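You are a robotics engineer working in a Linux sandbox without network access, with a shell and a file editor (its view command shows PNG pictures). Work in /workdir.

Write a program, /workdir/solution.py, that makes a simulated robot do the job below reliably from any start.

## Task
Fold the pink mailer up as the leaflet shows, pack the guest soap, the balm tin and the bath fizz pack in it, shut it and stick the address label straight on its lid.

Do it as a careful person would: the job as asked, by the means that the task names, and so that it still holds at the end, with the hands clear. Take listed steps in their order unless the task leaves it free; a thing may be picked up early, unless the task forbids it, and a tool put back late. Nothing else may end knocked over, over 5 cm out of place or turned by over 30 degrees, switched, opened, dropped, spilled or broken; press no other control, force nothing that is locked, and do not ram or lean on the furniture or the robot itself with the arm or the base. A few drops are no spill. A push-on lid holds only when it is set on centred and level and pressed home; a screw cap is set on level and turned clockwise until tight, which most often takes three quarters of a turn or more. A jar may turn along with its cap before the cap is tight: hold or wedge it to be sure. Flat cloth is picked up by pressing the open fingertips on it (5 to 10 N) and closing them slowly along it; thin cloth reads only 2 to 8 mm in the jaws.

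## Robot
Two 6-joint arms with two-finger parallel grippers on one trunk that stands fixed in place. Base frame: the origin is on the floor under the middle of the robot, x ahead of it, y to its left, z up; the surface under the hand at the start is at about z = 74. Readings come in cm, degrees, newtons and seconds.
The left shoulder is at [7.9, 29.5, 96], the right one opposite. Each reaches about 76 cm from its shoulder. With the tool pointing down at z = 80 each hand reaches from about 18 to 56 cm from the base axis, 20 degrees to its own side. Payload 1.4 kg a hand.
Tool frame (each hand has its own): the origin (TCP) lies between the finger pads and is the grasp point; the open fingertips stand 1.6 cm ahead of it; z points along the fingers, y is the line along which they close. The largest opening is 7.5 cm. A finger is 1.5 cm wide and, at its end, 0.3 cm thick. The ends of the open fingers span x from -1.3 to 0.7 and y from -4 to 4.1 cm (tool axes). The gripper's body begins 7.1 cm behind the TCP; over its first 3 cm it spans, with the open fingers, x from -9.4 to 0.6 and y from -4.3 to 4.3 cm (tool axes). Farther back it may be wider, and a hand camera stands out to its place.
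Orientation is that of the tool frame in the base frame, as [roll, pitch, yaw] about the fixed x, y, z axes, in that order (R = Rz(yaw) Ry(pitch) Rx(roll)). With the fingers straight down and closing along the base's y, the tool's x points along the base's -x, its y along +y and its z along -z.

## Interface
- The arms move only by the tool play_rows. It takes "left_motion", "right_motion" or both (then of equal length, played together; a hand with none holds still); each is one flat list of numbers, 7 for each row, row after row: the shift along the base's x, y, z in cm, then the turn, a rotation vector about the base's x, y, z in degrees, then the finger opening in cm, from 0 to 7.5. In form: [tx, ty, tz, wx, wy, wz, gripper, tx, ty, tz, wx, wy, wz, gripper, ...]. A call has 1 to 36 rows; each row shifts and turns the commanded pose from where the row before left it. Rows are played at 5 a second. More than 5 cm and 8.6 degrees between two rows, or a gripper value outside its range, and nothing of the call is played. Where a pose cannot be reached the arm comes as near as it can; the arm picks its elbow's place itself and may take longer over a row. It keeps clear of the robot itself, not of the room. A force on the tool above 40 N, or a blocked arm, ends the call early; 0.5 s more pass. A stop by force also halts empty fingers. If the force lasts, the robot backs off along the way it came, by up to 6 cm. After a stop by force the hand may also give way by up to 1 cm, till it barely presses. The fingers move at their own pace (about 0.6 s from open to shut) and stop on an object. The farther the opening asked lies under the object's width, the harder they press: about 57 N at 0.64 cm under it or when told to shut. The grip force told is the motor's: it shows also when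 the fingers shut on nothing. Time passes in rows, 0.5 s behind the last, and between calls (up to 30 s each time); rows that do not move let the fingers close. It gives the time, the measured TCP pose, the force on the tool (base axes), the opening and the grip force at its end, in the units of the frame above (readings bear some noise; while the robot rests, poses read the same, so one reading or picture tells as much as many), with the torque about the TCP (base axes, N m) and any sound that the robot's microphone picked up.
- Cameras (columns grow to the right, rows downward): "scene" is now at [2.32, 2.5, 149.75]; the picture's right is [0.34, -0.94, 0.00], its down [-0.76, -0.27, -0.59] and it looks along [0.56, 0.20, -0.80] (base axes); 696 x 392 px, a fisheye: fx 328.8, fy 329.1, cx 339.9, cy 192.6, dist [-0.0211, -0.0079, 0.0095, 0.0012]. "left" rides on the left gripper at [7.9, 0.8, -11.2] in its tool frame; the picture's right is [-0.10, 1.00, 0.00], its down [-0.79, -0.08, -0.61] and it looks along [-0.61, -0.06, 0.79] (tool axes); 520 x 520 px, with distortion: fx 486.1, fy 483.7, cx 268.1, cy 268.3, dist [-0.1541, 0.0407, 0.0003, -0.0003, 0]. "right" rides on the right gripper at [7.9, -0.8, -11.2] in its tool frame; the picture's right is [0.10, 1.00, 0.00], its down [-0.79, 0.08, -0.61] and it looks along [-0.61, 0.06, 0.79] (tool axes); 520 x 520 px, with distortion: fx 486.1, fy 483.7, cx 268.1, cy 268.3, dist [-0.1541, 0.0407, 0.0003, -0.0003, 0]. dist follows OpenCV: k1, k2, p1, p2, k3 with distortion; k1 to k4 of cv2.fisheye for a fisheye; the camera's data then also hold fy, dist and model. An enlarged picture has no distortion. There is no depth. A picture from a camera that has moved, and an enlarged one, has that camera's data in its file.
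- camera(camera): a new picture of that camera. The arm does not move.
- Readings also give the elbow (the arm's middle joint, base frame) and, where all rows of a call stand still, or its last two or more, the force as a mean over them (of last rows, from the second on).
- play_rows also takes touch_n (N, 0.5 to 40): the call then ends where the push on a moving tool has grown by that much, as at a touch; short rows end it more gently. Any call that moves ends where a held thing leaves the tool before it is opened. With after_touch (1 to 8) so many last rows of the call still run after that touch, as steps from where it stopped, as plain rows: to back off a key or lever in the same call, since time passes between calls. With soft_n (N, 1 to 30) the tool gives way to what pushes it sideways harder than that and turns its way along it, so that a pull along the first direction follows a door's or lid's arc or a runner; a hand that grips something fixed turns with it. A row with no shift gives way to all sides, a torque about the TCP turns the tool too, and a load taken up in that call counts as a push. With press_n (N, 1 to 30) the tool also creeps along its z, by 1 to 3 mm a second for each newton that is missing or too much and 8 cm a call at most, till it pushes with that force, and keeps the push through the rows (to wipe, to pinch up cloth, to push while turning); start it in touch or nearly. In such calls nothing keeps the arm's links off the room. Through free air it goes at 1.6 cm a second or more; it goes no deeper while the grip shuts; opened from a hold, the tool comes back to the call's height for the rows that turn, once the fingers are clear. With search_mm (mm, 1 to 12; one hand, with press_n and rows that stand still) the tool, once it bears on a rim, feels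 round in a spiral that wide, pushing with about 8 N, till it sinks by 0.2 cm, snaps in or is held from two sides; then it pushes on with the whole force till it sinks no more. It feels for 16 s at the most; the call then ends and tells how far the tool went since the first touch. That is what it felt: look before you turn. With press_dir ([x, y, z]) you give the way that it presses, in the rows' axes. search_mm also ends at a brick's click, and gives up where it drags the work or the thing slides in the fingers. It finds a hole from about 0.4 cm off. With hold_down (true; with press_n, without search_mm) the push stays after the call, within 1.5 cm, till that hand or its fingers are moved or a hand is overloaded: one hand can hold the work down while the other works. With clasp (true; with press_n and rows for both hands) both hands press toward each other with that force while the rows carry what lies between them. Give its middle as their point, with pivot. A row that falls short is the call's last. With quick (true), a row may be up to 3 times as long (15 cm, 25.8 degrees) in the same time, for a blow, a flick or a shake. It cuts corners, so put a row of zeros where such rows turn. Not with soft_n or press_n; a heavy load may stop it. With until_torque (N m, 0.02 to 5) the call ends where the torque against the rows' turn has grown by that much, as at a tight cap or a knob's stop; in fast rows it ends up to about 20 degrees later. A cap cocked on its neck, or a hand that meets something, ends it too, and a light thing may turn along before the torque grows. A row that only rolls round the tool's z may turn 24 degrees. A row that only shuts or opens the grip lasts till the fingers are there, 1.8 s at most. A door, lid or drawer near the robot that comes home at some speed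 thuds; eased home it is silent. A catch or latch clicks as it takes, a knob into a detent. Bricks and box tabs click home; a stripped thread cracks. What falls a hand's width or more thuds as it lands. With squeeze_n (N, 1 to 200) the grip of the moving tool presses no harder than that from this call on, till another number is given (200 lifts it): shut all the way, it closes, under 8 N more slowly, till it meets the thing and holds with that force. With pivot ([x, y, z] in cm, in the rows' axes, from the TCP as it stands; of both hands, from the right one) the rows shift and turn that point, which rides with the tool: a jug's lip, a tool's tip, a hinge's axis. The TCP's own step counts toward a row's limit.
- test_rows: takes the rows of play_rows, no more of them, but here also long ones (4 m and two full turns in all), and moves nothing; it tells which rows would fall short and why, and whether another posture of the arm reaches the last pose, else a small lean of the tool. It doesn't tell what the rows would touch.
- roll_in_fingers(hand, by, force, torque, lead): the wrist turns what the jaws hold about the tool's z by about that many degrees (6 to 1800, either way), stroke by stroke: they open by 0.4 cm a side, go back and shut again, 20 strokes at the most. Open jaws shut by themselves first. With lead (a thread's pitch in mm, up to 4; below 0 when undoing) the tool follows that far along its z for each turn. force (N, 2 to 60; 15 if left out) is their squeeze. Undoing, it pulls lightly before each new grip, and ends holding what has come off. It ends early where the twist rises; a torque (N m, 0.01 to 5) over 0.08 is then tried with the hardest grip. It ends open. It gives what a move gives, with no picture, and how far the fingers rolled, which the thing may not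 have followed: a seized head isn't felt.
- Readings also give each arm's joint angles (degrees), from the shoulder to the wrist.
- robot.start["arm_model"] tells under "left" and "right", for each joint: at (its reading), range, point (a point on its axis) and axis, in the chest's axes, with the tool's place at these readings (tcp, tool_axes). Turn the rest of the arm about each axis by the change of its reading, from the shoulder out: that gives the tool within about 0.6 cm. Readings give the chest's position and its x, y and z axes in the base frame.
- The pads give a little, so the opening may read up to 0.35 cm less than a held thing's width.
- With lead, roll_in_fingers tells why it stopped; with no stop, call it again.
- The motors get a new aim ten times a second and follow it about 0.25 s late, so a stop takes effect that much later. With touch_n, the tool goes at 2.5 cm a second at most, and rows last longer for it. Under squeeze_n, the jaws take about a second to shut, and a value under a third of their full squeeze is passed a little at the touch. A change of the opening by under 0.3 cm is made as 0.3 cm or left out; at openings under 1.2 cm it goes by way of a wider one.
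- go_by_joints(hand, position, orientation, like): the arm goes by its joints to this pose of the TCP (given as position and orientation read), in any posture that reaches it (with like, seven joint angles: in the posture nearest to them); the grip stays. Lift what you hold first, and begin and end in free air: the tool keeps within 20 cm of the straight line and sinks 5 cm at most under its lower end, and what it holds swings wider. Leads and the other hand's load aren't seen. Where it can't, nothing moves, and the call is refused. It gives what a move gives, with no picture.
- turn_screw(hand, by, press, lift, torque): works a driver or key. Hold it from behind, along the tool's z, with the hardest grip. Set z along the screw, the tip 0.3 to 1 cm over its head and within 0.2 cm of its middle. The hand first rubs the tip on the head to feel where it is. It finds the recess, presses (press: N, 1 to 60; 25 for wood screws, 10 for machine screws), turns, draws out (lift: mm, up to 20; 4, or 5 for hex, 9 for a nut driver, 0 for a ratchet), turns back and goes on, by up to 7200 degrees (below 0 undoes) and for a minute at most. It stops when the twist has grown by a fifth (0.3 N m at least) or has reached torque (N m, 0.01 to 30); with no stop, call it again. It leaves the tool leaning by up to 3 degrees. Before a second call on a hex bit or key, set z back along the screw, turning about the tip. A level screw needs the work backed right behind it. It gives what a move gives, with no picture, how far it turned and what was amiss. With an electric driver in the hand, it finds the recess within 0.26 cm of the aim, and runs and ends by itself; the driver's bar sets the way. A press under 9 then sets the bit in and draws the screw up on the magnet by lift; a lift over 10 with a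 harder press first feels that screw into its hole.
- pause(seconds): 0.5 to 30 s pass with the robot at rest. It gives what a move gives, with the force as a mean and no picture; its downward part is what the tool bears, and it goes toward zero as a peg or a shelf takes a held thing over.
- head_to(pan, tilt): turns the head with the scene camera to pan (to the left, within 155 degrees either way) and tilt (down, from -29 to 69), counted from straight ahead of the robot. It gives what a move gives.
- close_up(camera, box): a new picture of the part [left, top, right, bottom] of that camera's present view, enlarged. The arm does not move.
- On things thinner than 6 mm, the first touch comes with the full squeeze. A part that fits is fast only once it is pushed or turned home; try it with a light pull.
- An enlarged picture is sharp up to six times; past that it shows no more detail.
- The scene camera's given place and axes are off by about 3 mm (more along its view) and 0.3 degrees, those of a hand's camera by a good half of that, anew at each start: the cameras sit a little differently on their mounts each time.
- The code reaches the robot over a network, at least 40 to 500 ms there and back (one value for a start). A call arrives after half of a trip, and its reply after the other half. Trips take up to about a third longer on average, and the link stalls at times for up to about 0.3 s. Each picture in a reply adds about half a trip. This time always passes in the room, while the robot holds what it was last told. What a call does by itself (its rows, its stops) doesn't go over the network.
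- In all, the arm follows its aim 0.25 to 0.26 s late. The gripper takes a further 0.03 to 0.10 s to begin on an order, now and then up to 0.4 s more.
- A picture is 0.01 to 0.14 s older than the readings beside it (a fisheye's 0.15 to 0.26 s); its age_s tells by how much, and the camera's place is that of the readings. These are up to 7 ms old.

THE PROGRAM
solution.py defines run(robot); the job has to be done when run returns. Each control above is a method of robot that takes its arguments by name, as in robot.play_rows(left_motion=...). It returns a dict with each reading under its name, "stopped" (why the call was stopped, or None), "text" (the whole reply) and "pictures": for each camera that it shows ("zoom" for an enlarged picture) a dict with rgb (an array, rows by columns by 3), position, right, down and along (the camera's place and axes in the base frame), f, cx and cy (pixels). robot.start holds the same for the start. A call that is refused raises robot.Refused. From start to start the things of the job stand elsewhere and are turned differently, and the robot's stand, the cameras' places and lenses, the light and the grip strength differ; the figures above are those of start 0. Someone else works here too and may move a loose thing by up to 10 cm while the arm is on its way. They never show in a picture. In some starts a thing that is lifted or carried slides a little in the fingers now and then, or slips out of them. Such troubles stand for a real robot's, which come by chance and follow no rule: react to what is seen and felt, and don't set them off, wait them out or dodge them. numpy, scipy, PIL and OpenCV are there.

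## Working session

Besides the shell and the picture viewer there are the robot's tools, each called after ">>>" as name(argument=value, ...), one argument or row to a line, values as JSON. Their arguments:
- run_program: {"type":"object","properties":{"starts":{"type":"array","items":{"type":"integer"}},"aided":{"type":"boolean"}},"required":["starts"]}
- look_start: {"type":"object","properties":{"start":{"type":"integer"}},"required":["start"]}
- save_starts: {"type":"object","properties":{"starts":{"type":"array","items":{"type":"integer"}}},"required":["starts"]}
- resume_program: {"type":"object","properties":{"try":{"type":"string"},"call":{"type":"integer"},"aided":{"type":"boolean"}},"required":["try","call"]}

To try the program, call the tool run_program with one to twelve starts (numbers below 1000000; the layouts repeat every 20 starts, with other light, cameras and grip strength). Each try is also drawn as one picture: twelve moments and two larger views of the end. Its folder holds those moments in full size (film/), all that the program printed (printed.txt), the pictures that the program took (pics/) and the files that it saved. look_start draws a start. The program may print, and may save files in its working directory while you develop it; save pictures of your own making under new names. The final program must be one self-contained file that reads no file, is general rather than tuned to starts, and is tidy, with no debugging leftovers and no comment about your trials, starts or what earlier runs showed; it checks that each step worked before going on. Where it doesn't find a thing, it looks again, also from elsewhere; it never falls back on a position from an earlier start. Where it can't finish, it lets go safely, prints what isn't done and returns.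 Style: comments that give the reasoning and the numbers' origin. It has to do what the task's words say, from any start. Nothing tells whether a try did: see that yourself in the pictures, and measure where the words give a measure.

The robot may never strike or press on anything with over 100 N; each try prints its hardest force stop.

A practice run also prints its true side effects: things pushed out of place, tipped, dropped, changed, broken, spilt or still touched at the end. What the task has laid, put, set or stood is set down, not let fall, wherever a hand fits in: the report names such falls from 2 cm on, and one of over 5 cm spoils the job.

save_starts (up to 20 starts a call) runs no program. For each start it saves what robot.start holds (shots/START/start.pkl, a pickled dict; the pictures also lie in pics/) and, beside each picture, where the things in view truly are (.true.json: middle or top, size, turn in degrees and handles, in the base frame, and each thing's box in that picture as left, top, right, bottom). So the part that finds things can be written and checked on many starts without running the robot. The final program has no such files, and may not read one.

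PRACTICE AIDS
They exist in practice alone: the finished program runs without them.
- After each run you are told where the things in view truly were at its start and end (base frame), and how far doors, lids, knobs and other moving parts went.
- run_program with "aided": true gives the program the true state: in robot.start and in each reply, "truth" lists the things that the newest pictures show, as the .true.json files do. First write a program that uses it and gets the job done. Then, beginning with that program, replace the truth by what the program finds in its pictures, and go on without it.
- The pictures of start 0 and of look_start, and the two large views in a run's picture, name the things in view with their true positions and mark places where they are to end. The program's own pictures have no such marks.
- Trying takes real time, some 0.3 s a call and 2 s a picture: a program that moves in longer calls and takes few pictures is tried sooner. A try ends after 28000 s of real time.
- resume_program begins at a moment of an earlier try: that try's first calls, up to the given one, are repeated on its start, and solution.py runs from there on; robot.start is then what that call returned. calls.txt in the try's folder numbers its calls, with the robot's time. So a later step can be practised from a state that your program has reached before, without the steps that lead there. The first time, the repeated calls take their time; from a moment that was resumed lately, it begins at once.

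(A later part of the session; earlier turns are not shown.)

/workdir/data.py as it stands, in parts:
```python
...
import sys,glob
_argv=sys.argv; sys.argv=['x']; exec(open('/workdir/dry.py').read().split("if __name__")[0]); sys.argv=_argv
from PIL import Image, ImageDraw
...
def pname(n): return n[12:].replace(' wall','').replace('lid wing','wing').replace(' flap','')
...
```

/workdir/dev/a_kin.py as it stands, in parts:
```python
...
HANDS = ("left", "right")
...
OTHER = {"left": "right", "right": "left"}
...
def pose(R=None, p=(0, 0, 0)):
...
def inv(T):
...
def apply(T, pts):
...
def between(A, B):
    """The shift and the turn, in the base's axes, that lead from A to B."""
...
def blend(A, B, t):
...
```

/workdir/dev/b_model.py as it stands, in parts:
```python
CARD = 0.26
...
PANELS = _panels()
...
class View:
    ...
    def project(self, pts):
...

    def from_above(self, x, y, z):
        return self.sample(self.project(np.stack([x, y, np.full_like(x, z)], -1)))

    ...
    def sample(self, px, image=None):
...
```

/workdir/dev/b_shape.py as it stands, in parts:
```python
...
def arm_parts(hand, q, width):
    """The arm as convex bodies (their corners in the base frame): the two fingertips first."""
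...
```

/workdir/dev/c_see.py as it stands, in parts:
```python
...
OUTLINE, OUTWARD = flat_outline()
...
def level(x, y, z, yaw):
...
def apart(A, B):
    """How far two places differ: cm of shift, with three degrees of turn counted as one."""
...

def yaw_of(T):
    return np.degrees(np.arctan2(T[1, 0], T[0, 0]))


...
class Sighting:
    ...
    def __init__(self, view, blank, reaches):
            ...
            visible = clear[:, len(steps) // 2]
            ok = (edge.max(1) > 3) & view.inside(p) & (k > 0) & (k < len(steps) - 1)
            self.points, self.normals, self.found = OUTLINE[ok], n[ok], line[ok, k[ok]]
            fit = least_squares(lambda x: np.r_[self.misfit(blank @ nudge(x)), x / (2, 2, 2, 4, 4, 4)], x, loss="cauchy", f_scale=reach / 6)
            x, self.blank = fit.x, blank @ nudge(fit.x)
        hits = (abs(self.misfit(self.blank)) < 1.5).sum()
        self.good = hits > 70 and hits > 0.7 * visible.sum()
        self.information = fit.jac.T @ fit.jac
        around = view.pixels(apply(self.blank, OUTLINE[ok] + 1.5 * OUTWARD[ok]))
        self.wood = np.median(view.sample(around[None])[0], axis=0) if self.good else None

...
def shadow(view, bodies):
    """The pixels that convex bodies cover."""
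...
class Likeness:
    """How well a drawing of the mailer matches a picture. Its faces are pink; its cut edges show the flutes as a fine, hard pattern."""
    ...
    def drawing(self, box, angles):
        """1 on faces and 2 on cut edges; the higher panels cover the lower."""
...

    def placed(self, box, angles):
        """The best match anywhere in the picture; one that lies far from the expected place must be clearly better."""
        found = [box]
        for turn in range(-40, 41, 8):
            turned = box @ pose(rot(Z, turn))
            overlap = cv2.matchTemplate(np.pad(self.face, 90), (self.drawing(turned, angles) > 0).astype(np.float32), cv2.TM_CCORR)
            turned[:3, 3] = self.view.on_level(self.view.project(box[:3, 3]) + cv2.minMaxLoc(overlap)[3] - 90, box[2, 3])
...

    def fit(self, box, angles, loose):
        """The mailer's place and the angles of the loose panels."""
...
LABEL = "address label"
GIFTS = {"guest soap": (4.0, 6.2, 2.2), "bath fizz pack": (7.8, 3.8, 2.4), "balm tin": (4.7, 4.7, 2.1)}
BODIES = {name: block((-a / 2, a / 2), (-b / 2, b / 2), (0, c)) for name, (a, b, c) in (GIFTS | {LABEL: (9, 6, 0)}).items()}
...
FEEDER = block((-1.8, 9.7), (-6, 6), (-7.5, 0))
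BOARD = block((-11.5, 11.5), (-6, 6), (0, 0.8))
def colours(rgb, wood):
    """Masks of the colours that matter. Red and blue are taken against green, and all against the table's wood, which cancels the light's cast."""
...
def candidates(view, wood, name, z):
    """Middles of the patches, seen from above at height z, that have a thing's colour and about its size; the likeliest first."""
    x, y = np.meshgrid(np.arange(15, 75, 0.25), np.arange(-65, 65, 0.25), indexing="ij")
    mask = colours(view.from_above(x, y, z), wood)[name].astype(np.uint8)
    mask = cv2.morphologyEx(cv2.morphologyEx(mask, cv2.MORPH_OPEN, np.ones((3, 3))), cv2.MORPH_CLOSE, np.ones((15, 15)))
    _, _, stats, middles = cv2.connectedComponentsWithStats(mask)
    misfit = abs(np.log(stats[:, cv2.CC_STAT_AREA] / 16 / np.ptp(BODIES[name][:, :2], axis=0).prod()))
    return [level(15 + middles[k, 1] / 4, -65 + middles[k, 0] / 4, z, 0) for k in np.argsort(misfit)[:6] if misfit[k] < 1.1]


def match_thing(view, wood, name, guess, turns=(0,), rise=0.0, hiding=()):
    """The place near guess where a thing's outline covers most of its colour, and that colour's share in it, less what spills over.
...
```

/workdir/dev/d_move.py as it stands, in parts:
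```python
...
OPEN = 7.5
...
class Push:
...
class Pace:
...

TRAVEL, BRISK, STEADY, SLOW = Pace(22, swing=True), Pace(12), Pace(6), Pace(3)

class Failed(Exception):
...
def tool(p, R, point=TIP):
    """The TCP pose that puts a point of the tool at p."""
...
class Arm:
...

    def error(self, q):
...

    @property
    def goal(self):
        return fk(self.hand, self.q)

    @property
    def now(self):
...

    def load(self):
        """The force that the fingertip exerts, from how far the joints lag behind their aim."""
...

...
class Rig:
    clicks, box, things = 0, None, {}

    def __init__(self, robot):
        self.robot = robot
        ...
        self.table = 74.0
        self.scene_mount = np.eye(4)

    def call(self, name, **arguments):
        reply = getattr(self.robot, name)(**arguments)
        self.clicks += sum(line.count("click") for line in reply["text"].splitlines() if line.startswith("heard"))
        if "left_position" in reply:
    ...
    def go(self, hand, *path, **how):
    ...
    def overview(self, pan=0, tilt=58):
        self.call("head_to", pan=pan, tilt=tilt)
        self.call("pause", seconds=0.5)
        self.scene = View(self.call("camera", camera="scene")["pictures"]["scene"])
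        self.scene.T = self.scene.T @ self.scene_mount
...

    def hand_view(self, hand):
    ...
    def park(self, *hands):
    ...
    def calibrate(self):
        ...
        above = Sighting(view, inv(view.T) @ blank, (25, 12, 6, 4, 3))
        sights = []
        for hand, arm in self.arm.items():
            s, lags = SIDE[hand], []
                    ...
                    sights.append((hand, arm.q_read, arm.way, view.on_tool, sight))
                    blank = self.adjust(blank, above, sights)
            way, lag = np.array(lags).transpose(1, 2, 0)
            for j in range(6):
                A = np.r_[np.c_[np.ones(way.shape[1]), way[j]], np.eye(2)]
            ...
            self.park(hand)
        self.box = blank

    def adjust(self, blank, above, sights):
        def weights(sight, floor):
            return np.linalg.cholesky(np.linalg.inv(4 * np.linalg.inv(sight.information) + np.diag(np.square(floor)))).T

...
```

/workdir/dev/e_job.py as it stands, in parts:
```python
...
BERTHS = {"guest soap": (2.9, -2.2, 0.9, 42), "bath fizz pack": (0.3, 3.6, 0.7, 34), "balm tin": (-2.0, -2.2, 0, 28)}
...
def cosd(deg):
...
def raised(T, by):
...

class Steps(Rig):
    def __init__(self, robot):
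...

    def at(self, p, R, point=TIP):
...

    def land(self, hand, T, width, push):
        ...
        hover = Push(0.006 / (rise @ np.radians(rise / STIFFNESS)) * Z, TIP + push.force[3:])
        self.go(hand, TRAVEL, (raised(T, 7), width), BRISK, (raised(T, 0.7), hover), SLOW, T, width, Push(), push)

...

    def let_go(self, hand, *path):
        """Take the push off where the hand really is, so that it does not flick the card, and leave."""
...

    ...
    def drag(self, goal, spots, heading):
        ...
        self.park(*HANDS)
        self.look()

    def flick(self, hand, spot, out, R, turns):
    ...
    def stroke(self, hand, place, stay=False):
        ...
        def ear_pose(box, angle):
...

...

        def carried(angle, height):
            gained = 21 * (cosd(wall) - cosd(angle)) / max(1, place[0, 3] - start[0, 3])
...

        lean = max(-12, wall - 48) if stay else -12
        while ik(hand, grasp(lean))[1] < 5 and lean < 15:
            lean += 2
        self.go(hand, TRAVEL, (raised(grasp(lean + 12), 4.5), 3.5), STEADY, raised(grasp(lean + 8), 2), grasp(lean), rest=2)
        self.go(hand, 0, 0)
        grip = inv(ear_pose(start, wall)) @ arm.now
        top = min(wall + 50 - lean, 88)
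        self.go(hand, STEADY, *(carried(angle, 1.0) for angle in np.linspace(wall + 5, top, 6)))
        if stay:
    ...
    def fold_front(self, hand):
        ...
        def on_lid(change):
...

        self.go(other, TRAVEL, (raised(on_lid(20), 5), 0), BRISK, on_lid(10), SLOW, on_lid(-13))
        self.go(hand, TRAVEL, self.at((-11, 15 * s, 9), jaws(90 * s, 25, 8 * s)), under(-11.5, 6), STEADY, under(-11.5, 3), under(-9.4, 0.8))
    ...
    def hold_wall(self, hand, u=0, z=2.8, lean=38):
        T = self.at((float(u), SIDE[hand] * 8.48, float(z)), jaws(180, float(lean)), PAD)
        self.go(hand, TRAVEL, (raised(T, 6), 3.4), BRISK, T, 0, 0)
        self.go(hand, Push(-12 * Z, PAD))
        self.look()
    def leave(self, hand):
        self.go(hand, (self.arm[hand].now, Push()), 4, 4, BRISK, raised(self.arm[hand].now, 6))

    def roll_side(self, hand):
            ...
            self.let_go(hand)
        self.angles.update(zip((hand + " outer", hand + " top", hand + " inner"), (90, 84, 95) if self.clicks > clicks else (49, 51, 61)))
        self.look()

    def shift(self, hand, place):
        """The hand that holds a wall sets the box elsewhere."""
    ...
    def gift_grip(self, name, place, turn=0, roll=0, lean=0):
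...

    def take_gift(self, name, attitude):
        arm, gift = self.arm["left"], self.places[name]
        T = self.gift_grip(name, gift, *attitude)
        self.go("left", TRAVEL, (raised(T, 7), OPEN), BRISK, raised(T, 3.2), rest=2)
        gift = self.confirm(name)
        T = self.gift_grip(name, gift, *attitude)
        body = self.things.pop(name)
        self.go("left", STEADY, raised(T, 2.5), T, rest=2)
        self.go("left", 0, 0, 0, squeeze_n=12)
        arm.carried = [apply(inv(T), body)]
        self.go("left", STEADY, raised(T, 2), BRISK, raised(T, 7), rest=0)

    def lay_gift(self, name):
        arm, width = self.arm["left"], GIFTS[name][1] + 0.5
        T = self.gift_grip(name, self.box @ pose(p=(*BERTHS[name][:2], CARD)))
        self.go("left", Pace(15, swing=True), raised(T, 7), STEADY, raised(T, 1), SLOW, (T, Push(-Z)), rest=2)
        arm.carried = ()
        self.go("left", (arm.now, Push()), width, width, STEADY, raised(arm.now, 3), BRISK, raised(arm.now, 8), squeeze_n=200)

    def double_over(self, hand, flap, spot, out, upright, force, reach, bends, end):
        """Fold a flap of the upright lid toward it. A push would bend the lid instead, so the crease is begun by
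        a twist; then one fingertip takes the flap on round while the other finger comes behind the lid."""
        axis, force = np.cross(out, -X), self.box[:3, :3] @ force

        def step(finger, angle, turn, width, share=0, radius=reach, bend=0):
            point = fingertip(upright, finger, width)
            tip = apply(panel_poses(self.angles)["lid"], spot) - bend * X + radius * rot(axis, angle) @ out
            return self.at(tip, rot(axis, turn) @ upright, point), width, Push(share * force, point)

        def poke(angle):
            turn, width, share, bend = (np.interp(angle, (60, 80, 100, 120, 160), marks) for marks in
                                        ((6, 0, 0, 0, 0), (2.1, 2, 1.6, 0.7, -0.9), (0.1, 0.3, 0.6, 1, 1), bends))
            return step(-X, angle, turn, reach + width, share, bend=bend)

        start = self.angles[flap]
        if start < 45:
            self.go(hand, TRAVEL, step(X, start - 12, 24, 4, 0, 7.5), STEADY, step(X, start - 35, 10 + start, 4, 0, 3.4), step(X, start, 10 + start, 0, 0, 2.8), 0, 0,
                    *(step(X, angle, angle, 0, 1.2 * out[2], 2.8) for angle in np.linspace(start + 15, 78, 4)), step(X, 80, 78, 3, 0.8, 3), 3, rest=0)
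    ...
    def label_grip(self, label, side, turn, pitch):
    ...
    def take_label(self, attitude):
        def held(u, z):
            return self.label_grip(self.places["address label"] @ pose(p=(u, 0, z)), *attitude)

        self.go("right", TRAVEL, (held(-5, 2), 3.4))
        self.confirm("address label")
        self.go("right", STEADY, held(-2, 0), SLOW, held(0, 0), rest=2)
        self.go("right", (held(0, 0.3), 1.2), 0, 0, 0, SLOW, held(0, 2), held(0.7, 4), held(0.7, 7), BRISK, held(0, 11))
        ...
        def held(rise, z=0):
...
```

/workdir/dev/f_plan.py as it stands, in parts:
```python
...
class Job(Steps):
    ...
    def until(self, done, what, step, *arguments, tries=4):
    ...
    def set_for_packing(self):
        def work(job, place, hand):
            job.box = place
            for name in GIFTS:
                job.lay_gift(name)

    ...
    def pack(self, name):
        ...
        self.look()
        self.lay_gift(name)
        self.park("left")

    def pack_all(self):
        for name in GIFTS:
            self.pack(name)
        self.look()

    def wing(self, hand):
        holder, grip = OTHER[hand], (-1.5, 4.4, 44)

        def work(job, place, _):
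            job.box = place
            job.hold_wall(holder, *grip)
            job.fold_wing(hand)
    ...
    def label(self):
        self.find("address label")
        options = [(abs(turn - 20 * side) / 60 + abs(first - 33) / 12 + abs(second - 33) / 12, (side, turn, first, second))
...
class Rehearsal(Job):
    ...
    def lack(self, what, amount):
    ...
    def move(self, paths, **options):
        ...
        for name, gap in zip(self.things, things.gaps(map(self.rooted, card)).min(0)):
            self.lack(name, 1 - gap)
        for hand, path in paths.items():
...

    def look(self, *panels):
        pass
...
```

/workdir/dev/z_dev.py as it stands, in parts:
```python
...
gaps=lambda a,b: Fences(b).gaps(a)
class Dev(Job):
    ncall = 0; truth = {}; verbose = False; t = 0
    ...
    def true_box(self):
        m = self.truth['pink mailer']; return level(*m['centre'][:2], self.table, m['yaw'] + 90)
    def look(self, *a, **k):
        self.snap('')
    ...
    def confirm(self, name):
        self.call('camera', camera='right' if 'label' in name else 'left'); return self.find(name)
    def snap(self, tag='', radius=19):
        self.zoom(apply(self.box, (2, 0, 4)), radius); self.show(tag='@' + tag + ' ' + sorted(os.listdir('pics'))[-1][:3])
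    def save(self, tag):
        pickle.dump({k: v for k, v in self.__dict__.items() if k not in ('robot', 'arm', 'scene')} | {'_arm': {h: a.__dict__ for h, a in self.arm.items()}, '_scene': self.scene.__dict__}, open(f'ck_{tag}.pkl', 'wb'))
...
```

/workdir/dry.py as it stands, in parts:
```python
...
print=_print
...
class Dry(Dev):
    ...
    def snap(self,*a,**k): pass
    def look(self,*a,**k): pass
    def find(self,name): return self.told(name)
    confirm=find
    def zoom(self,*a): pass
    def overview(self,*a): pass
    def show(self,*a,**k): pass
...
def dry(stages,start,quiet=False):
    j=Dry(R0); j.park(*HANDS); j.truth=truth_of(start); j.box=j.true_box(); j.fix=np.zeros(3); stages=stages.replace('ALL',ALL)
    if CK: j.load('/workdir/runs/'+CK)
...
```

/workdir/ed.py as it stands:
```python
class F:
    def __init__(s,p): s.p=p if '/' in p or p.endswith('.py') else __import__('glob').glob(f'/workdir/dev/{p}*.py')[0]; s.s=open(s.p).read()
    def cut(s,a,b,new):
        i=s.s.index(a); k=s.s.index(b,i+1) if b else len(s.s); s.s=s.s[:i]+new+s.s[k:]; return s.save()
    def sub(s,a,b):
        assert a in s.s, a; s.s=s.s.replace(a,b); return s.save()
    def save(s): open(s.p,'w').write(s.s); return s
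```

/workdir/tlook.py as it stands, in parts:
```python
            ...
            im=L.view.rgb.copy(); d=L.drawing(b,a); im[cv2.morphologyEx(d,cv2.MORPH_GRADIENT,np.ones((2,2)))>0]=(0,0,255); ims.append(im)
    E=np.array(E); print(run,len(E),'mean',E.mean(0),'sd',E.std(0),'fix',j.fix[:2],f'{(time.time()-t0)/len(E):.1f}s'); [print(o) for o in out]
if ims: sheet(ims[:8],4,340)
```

```bash
cd /workdir && cat > dev/d_watch.py <<'E'


class Watch(Rig):
    """Keeps track of the mailer (box, angles), of the things to handle (places) and of all that is in the way (things)."""

    def hiding(self):
        return [part for arm in self.arm.values() for part in arm.parts]

    def look(self, *loose):
        """Find the mailer anew, with the angles of the loose panels. Gives how far it is from where it was expected."""
        expected = self.box
        for radius in (21, 21, 40, 21):
            likeness = Likeness(self.zoom(apply(self.box, (4, 0, 3)), radius), self.wood["scene"], self.hiding())
            before, (self.box, angles) = self.box, likeness.fit(self.box, self.angles, loose)
            if radius < 30 and apart(before, self.box) < 6 and likeness.share(self.box, angles) > 0.6:
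                self.angles = angles
                return apart(expected, self.box)
        raise Failed("the mailer is not to be seen")

    def approach(self, hand, *path):
        """Bring a hand near the mailer. Unless the other one holds it, someone may have moved it meanwhile."""
        self.go(hand, TRAVEL, *path, rest=0)
        if not self.arm[OTHER[hand]].push.any() and self.look() > 1.5:
            raise Failed("the mailer has been moved")

    def support(self, name, place):
        """The height of what a thing lies on at that place."""
        if name == LABEL:
            return self.table + 7.5
        if self.board is None or within(self.board, place, 11.5, 6):
            return self.table + 0.8
        return self.table + CARD * within(self.box, place, 5.6, 8.8)

    def note(self, name, place):
        self.places[name] = place
        self.things["feeder" if name == LABEL else name] = apply(place, FEEDER if name == LABEL else BODIES[name])
        return place

    def find(self, name):
        """Look for a thing where it was last, then all over the table, then with the head turned."""
        def guesses():
            if name in self.places:
                yield self.places[name]
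            high = 0.7 * BODIES[name][:, 2].max()
            for pan, tilt in ((0, 58), (25, 52), (-25, 52), (0, 67), (0, 58)):
                for guess in candidates(self.overview(pan, tilt), self.wood["scene"], name, self.table + (7.5 if name == LABEL else 0.8) + high):
                    yield guess

        for guess in guesses():
            view = self.zoom(guess[:3, 3], 9)
            guess = level(*guess[:2, 3], self.support(name, guess), yaw_of(guess))
            place, share = match_thing(view, self.wood["scene"], name, guess, (0, 60, 120), hiding=self.hiding())
            if share > (0.65 if name == LABEL else 0.35):
                return self.note(name, place)
        raise Failed(f"the {name} is not to be seen")

    def confirm(self, hand, name, expected):
        """Where the hand's own camera sees a thing, which is free of the arm's errors."""
        place, share = match_thing(self.hand_view(hand), self.wood[hand], name, expected, rise=0.3, hiding=self.arm[hand].parts[:4])
        if share < 0.35 or np.linalg.norm((place - expected)[:3, 3]) > 3:
            raise Failed(f"the {name} is not where it was")
        return pose(expected[:3, :3], place[:3, 3]) if name == "balm tin" else place

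    def survey(self):
        """Find the gifts, the label, and strip by strip the near edge of whatever stands at the back of the table."""
        x, y = np.meshgrid(np.arange(40, 85, 0.5), np.arange(-42, 58, 0.5), indexing="ij")
        soap, fizz, tin, _ = (self.find(name)[:3, 3] for name in BODIES)
        self.board = level(*np.median([soap, fizz, tin], axis=0)[:2], self.table, np.degrees(np.arctan2(*(soap - fizz)[1::-1])))
        self.things["board"] = apply(self.board, BOARD)
        view = self.zoom((55, 0, self.table), 58)
        known = cv2.dilate(shadow(view, self.things.values()), np.ones((17, 17)))
        clutter = (colours(view.rgb, self.wood["scene"])["clutter"] > known).astype(np.uint8)
        clutter = cv2.morphologyEx(view.from_above(x, y, self.table, clutter), cv2.MORPH_OPEN, np.ones((3, 3)))
        for k in range(0, x.shape[1], 8):
            if (rows := np.flatnonzero(clutter[:, k:k + 8].any(1))).size:
                self.things[f"clutter {k}"] = np.array([(x[rows[0], 0] + back, y[0, k] + left, self.table + up)
                                                        for back, up in ((0, 0), (0, 2), (3, 7), (16, 27), (20, 0)) for left in (0, 4)])
E
python3 - <<'E'
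from ed import F
F('b_model').sub('''    def from_above(self, x, y, z):
        return self.sample(self.project(np.stack([x, y, np.full_like(x, z)], -1)))''','''    def from_above(self, x, y, z, image=None):
        return self.sample(self.project(np.stack([x, y, np.full_like(x, z)], -1)), image)''')
F('c_').sub('def yaw_of(T):','''def within(frame, place, length, width):
    return bool((abs(apply(inv(frame), place[:3, 3])[:2]) < (length, width)).all())


def yaw_of(T):''').sub('''    def placed(self''','''    def share(self, box, angles):
        seen = self.face[self.drawing(box, angles) == 1]
        return (seen > 0).sum() / max(1, np.count_nonzero(seen))

    def placed(self''').sub('''    mask = colours(view.from_above(x, y, z), wood)[name].astype(np.uint8)
''','''    masks = colours(view.from_above(x, y, z), wood)
    mask = masks[name].astype(np.uint8)
''').sub('''    return [level(15 + middles''','''    if name == LABEL:
        misfit += 1 - 3 * cv2.blur(masks["dark"].astype(np.float32), (60, 60))[tuple(middles[:, ::-1].astype(int).T)].clip(0, 0.4)
    return [level(15 + middles''')
F('d_move').sub('''    clicks, box, things = 0, None, {}

''','').sub('''        self.scene_mount = np.eye(4)

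    def call''','''        self.scene_mount = np.eye(4)
        self.clicks, self.box, self.board, self.head = 0, None, None, None
        self.angles, self.things, self.places, self.wood = dict.fromkeys(PANELS, 0.0), {}, {}, {}

    def call''').sub('''    def load(self):''','''    @property
    def parts(self):
        return arm_parts(self.hand, self.q_read + self.error(self.q_read), self.width)

    def load(self):''').sub('''        self.call("head_to", pan=pan, tilt=tilt)
        self.call("pause", seconds=0.5)
''','''        if self.head != (pan, tilt):
            self.head = pan, tilt
            self.call("head_to", pan=pan, tilt=tilt)
            self.call("pause", seconds=0.5)
''').sub('''                    blank = self.adjust(blank, above, sights)
''','''                    blank = self.adjust(blank, above, sights)
                    self.wood[hand] = sight.wood
''').sub('''        sights = []
''','''        self.wood, sights = {"scene": above.wood}, []
''').sub('''        self.box = blank

    def adjust''','''        self.box = blank
        self.overview()
        self.calibrated = self.look() < 1.5 and all(sum(sight[0] == hand for sight in sights) >= 2 for hand in HANDS)

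    def adjust''')
F('c_').sub('''OUTLINE[ok] + 1.5 * OUTWARD[ok]))''','''OUTLINE + 1.5 * OUTWARD))''').sub("np.median(view.sample(around[None])[0], axis=0) if self.good else None","np.median(view.sample(around[None])[0, ok], axis=0) if ok.any() else None")

e=F('e_')
e.cut('class Steps(Rig):','    def at(','class Steps(Watch):\n')
e.sub('''        self.go(hand, TRAVEL, (raised(T, 7), width), BRISK, (raised(T, 0.7), hover)''','''        self.approach(hand, (raised(T, 7), width))
        self.go(hand, BRISK, (raised(T, 0.7), hover)''')
e.cut('''        def carried(angle, height):''','''        lean = max(-12''','''        def carried(angle, height, share=1):
            short = pose(p=21 * min(0, cosd(36) - cosd(angle)) * X) @ place
            return raised(ear_pose(blend(start, short, min(1, share)), angle) @ grip, height)

''')
e.sub('''        self.go(hand, TRAVEL, (raised(grasp(lean + 12), 4.5), 3.5), STEADY, raised(grasp(lean + 8), 2), grasp(lean), rest=2)
        self.go(hand, 0, 0)
''','''        self.approach(hand, (raised(grasp(lean + 12), 4.5), 3.5))
        self.go(hand, STEADY, raised(grasp(lean + 8), 2), grasp(lean), rest=2)
        self.grasp(hand, ear, 0.1, 0.6)
''')
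e.sub('''        top = min(wall + 50 - lean, 88)
        self.go(hand, STEADY, *(carried(angle, 1.0) for angle in np.linspace(wall + 5, top, 6)))''','''        top = min(wall + 50 - lean, 86)
        self.go(hand, STEADY, *(carried(angle, 1.0, (angle - wall) / 40) for angle in np.linspace(wall + 5, top, 6)))''')
e.sub('''    def let_go(''','''    def grasp(self, hand, what, thinnest, thickest, **how):
        self.go(hand, 0, rest=3, **how)
        if not thinnest <= self.arm[hand].width <= thickest:
            raise Failed(f"the {what} is not in the fingers")

    def let_go(''')
e.sub('''        self.go(other, TRAVEL, (raised(on_lid(20), 5), 0), BRISK''','''        self.approach(other, (raised(on_lid(20), 5), 0))
        self.go(other, BRISK''')
e.sub('''        self.go(hand, TRAVEL, (raised(T, 6), 3.4), BRISK, T, 0, 0)
''','''        self.approach(hand, (raised(T, 6), 3.4))
        self.go(hand, BRISK, T)
        self.grasp(hand, "side wall", 0.5, 1.3)
''')
e.sub('''        self.go(hand, (self.arm[hand].now, Push()), 4, 4, BRISK, raised(self.arm[hand].now, 6))''','''        arm, width = self.arm[hand], np.clip(self.arm[hand].width + 1, 4, OPEN)
        self.go(hand, (arm.now, Push()), width, width, BRISK, raised(arm.now, 6), squeeze_n=200)''')
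e.sub('''(49, 51, 61)))
        self.look()
''','''(49, 51, 61)))
        self.park(hand)
        self.look()
''')
e.cut('''    def take_gift(''','''    def double_over(''','''    def take_gift(self, name, attitude):
        arm, width = self.arm["left"], GIFTS[name][1]
        T = self.gift_grip(name, self.places[name], *attitude)
        self.go("left", TRAVEL, (raised(T, 7), OPEN), BRISK, raised(T, 3.5), rest=2)
        gift = self.confirm("left", name, self.places[name])
        T = self.gift_grip(name, gift, *attitude)
        self.things.pop(name)
        self.go("left", STEADY, raised(T, 2.7), rest=2)
        drift = T[:3, 1] * ((arm.now - arm.goal)[:3, 3] @ T[:3, 1])
        self.go("left", SLOW, pose(p=-0.7 * drift) @ T, rest=2)
        if arm.now[2, 3] > T[2, 3] + 0.7:
            raise Failed(f"a finger came down on the {name}")
        self.grasp("left", name, width - 0.6, width + 0.4, squeeze_n=12)
        self.in_hand = inv(arm.now) @ gift
        self.in_hand[1, 3] = (inv(T) @ gift)[1, 3]
        arm.carried = [apply(self.in_hand, BODIES[name])]
        self.go("left", STEADY, raised(T, 2), BRISK, raised(T, 4), rest=0)

    def lay_gift(self, name):
        arm, width = self.arm["left"], GIFTS[name][1] + 0.5

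        def berth():
            return self.box @ pose(p=(*BERTHS[name][:2], CARD))

        for _ in range(3):
            self.go("left", CARRY, raised(self.gift_grip(name, berth()), 7))
            if self.look() < 1:
                break
        if arm.width < 1:
            raise Failed(f"the {name} has slipped out of the fingers")
        foot = apply(inv(arm.now), self.confirm("left", name, arm.now @ self.in_hand)[:3, 3])
        T = tool(berth()[:3, 3], self.gift_grip(name, berth())[:3, :3], foot)
        self.go("left", STEADY, raised(T, 6), raised(T, 1), SLOW, (T, Push(-Z)), rest=2)
        arm.carried, self.places[name] = (), berth()
        self.go("left", (arm.now, Push()), width, width, STEADY, raised(arm.now, 3), BRISK, raised(arm.now, 8), squeeze_n=200)

''')
e.sub('Pace(15, swing=True)','CARRY')
F('d_move').sub('TRAVEL, BRISK, STEADY, SLOW = Pace(22, swing=True),','TRAVEL, CARRY, BRISK, STEADY, SLOW = Pace(22, swing=True), Pace(15, swing=True),')
e.sub('''self.label_grip(self.places["address label"] @ pose''','''self.label_grip(label @ pose''').sub('''        self.go("right", TRAVEL, (held(-5, 2), 3.4))
        self.confirm("address label")
''','''        label = self.places[LABEL]
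        self.go("right", TRAVEL, (held(-5, 2), 3.4), rest=2)
        label = self.confirm("right", LABEL, label)
''')
f=F('f_')
f.cut('''        self.look()
        self.lay_gift(name)''','''    def wing(''','''        self.lay_gift(name)
        self.park("left")
        self.look()
        self.find(name)

    def packed(self, name):
        return within(self.box, self.places[name], 4.5, 6)

    def pack_all(self):
        for name in GIFTS:
            self.until(lambda: self.packed(name), f"pack the {name}", self.pack, name, tries=5)
            self.things.pop(name, None)

''').sub('''        self.find(name)
        turns''','''        self.find(name)
        if self.packed(name):
            return
        turns''').sub('self.find("address label")','self.find(LABEL)').sub('self.lack(name, 1 - gap)','self.lack(name.split()[0], 1 - gap)').cut('''    def look(self, *panels):''',None,'''    def look(self, *loose):
        return 0

    def confirm(self, hand, name, expected):
        return expected

    def grasp(self, hand, what, thinnest, thickest, **how):
        self.arm[hand].grip = self.arm[hand].width = thinnest
''').sub('''            for name in GIFTS:
                job.lay_gift(name)''','''            for name, size in GIFTS.items():
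                job.go("left", size[1], job.gift_grip(name, place @ pose(p=(*BERTHS[name][:2], CARD))))''')
z=F('z_')
z.cut('    def look(self, *a, **k):','    def save(','''    def look(self, *loose):
        far = Job.look(self, *loose)
        if 'pink mailer' in self.truth:
            e = between(self.true_box(), self.box)[[0, 1, 5]]; self.e0 = getattr(self, 'e0', e)
            bad = [f"{k}:{t['now']:.0f}>{self.angles[k]:.0f}" for n, t in self.truth.items() if (k := pname(n)) in PANELS and t['at'] == self.ncall and abs(t['now'] - self.angles[k]) > (5 if k in loose else 14)]
            if bad or np.linalg.norm((e - self.e0) / (1, 1, 4)) > .55: print('   SEE', self.ncall, (e - self.e0).round(1), *bad)
            self.show(tag='@ ' + sorted(os.listdir('pics'))[-1][:3])
        else: print(self.ncall, '@', sorted(os.listdir('pics'))[-1][:3], f'box{self.box[:2, 3].round(1)} {yaw_of(self.box):.0f}', *(f"{''.join(w[0] for w in k.title().split())}={self.angles[k]:.0f}" for k in PANELS if self.angles[k]))
        return far
    def confirm(self, hand, name, expected):
        T = Job.confirm(self, hand, name, expected); print('   confirm', self.ncall, name.split()[1], between(expected, T)[[0, 1, 2, 5]].round(1)); return T
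    def snap(self, tag='', radius=19):
        self.zoom(apply(self.box, (2, 0, 4)), radius); self.show(tag='@' + tag + ' ' + sorted(os.listdir('pics'))[-1][:3])
''').sub('class Dev(Job):',"def pname(n): return n[12:].replace(' wall', '').replace('lid wing', 'wing').replace(' flap', '')\nclass Dev(Job):")
F('/workdir/dry.py').cut('    def look(self,*a,**k): pass','    def zoom(','''    def look(self,*a,**k): return 0
    def find(self,name): return self.places[name]
    def confirm(self,hand,name,expected): return expected
    def grasp(self,hand,what,a,b,**k): self.go(hand,a)
    def survey(self):
        for name in BODIES:
            t=self.truth[name]; self.note(name,level(*t['centre'][:2],81.5 if name==LABEL else 74.8,t['yaw']+90*('soap' in name or name==LABEL)))
        a,b=(self.places[n][:3,3] for n in ('guest soap','bath fizz pack'))
        self.things['board']=apply(level(*(a+b)[:2]/2,74,np.degrees(np.arctan2(*(a-b)[1::-1]))),BOARD)
        if os.path.exists(f:=f'/workdir/shots/{self.start%20}/survey.pkl'): d=pickle.load(open(f,'rb')); self.things,self.places=d['things'],d['places']
''').sub("j.fix=np.zeros(3);","j.start=start;")
F('/workdir/tlook.py').sub(",'fix',j.fix[:2]","")
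E
python3 dry.py ALL 11 2>&1 | cut -c1-200
```

```text
11 survey t=3 
   lay_out t=28 
   back_ears t=106 
   back t=136 card=-0.3[3, 9]@51
   front t=244 hands=1.1[5, 4]@82 cmd trunk=2.3[6]@63 trunk=2.8[4]@63 card=-1.6[3, 1]@90
   walls t=329 hands=0.6[11, 11]@144 cmd hands=1.3[11, 6]@109 cmd trunk=1.2[9]@109 trunk=1.9[9]@109 card=-1.2[2, 13]@133
   set_for_packing t=338 cmd trunk=4.4[9]@149 card=-0.6[2, 11]@149
   pack_all t=413 card=0.1[3, 13]@159 stuff=0.5[0, 3]@154
   wing:left t=462 cmd trunk=1.7[9]@182 card=-1.3[3, 10]@193
   wing:right t=510 cmd trunk=4.0[9]@201 card=-1.4[2, 16]@210
   shut t=558 cmd trunk=3.5[12]@227 card=-1.8[3, 4]@226
   label t=608 cmd hands=0.6[3, 0]@238 trunk=4.2[12]@238 card=-0.4[3, 3]@238 stuff=0.9[0, 0]@233 joint=7.3[5]@238
```

```bash
cd /workdir; ls; wc -l dev/*; cat build.sh B D S L
```

```text
B
D
L
S
build.sh
data.py
dev
dev_bak_095
dry.py
ed.py
mont.py
opt.py
pics
runs
shots
solution.py
start0
tlook.py
tthing.py
   122 dev/a_kin.py
    89 dev/b_model.py
    53 dev/b_shape.py
   265 dev/c_see.py
   357 dev/d_move.py
    77 dev/d_watch.py
   420 dev/e_job.py
    23 dev/exp.py
   227 dev/f_plan.py
    17 dev/kin0.py
    20 dev/lib.py
   199 dev/old_exp.txt
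  1177 dev/probe.pkl
    48 dev/t1.py
     9 dev/t10.py
    26 dev/t2.py
    16 dev/t3.py
    30 dev/t4.py
    11 dev/t5.py
     6 dev/t6.py
    15 dev/t7.py
    19 dev/t8.py
    17 dev/t9.py
    35 dev/x1.py
   104 dev/z_dev.py
  3382 total
#!/bin/bash
# build.sh "stage stage ..." [run/ck_x.pkl]
cd /workdir
cat dev/[a-z]_*.py dev/exp.py > solution.py
echo "STAGES='$1'.replace('ALL','survey lay_out back_ears back front walls set_for_packing pack_all wing:left wing:right shut label').split(); RESUME='$2'" >> solution.py
python3 -c "import solution" && [ -n "$2" ] && python3 -c "import pickle;print('resume at call',pickle.load(open('runs/$2','rb'))['ncall'])"
true
#!/bin/bash
cd /workdir; python3 dry.py "$@"; ./build.sh "$@"
#!/bin/bash
# D "stages" starts... : planner choices
cd /workdir; export OMP_NUM_THREADS=1; st="$1"; shift
echo "$@" | tr ' ' '\n' | xargs -P2 -I{} sh -c "python3 dry.py '$st' {} 2>&1 | grep -E 'best|route|FAILED|Error|nominal|could not' | tr -d \"\\n'\" | sed -E 's/np.int64//g; s/ +/ /g; s/^/{}:/; s/$/\n/'"
#!/bin/bash
# S run-prefix : summary of looks and events
cd /workdir; for d in $(ls -d runs/$1*); do echo "#### $d"; grep -vE '^[0-9]+ [lr]\[' $d/log.txt | python3 -c "
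import sys,re
old={}
out=[]
for l in sys.stdin:
    l=l.strip()
    m=re.match(r'(\d+) @\S* (\d+) (box\[.*?\] \S+)(.*)',l)
    if m:
        new={k:int(v) for k,v in re.findall(r'(\w+)[=~](-?\d+)',m[4])}
        ch=' '.join(f'{k}{v}' for k,v in new.items() if abs(v-old.get(k,0))>2); old=new
        out.append(f'{m[1]}({m[2]}) {ch}'.strip()+';')
    elif l.startswith('=='):
        if 'x_' not in l: out.append('<'+l.split()[1]+'>')
    elif not re.match('(left|right) (True|False)',l): out.append('\n  '+l[:220]+'\n')
print(' '.join(out).replace('\n \n','\n'))
"; done
#!/bin/bash
# L [n pics] [cols] [width] [lines] [regex of angles to hide] : log of the last run and a montage of its last pictures
cd /workdir; d=$(ls -d runs/* | sort -V | tail -1); echo $d; sed -E "s/ (${5:-NONE})[=~]-?[0-9]+//g" $d/log.txt | sed -E "s/ r\[[-0-9 ]+\] f/ f/; /== x_[vq]/d" | cut -c1-230 | tail -${4:-70}
python3 mont.py pics/m.png ${2:-3} ${3:-440} $(ls $d/pics/*.png | sort -V | tail -${1:-6})
```

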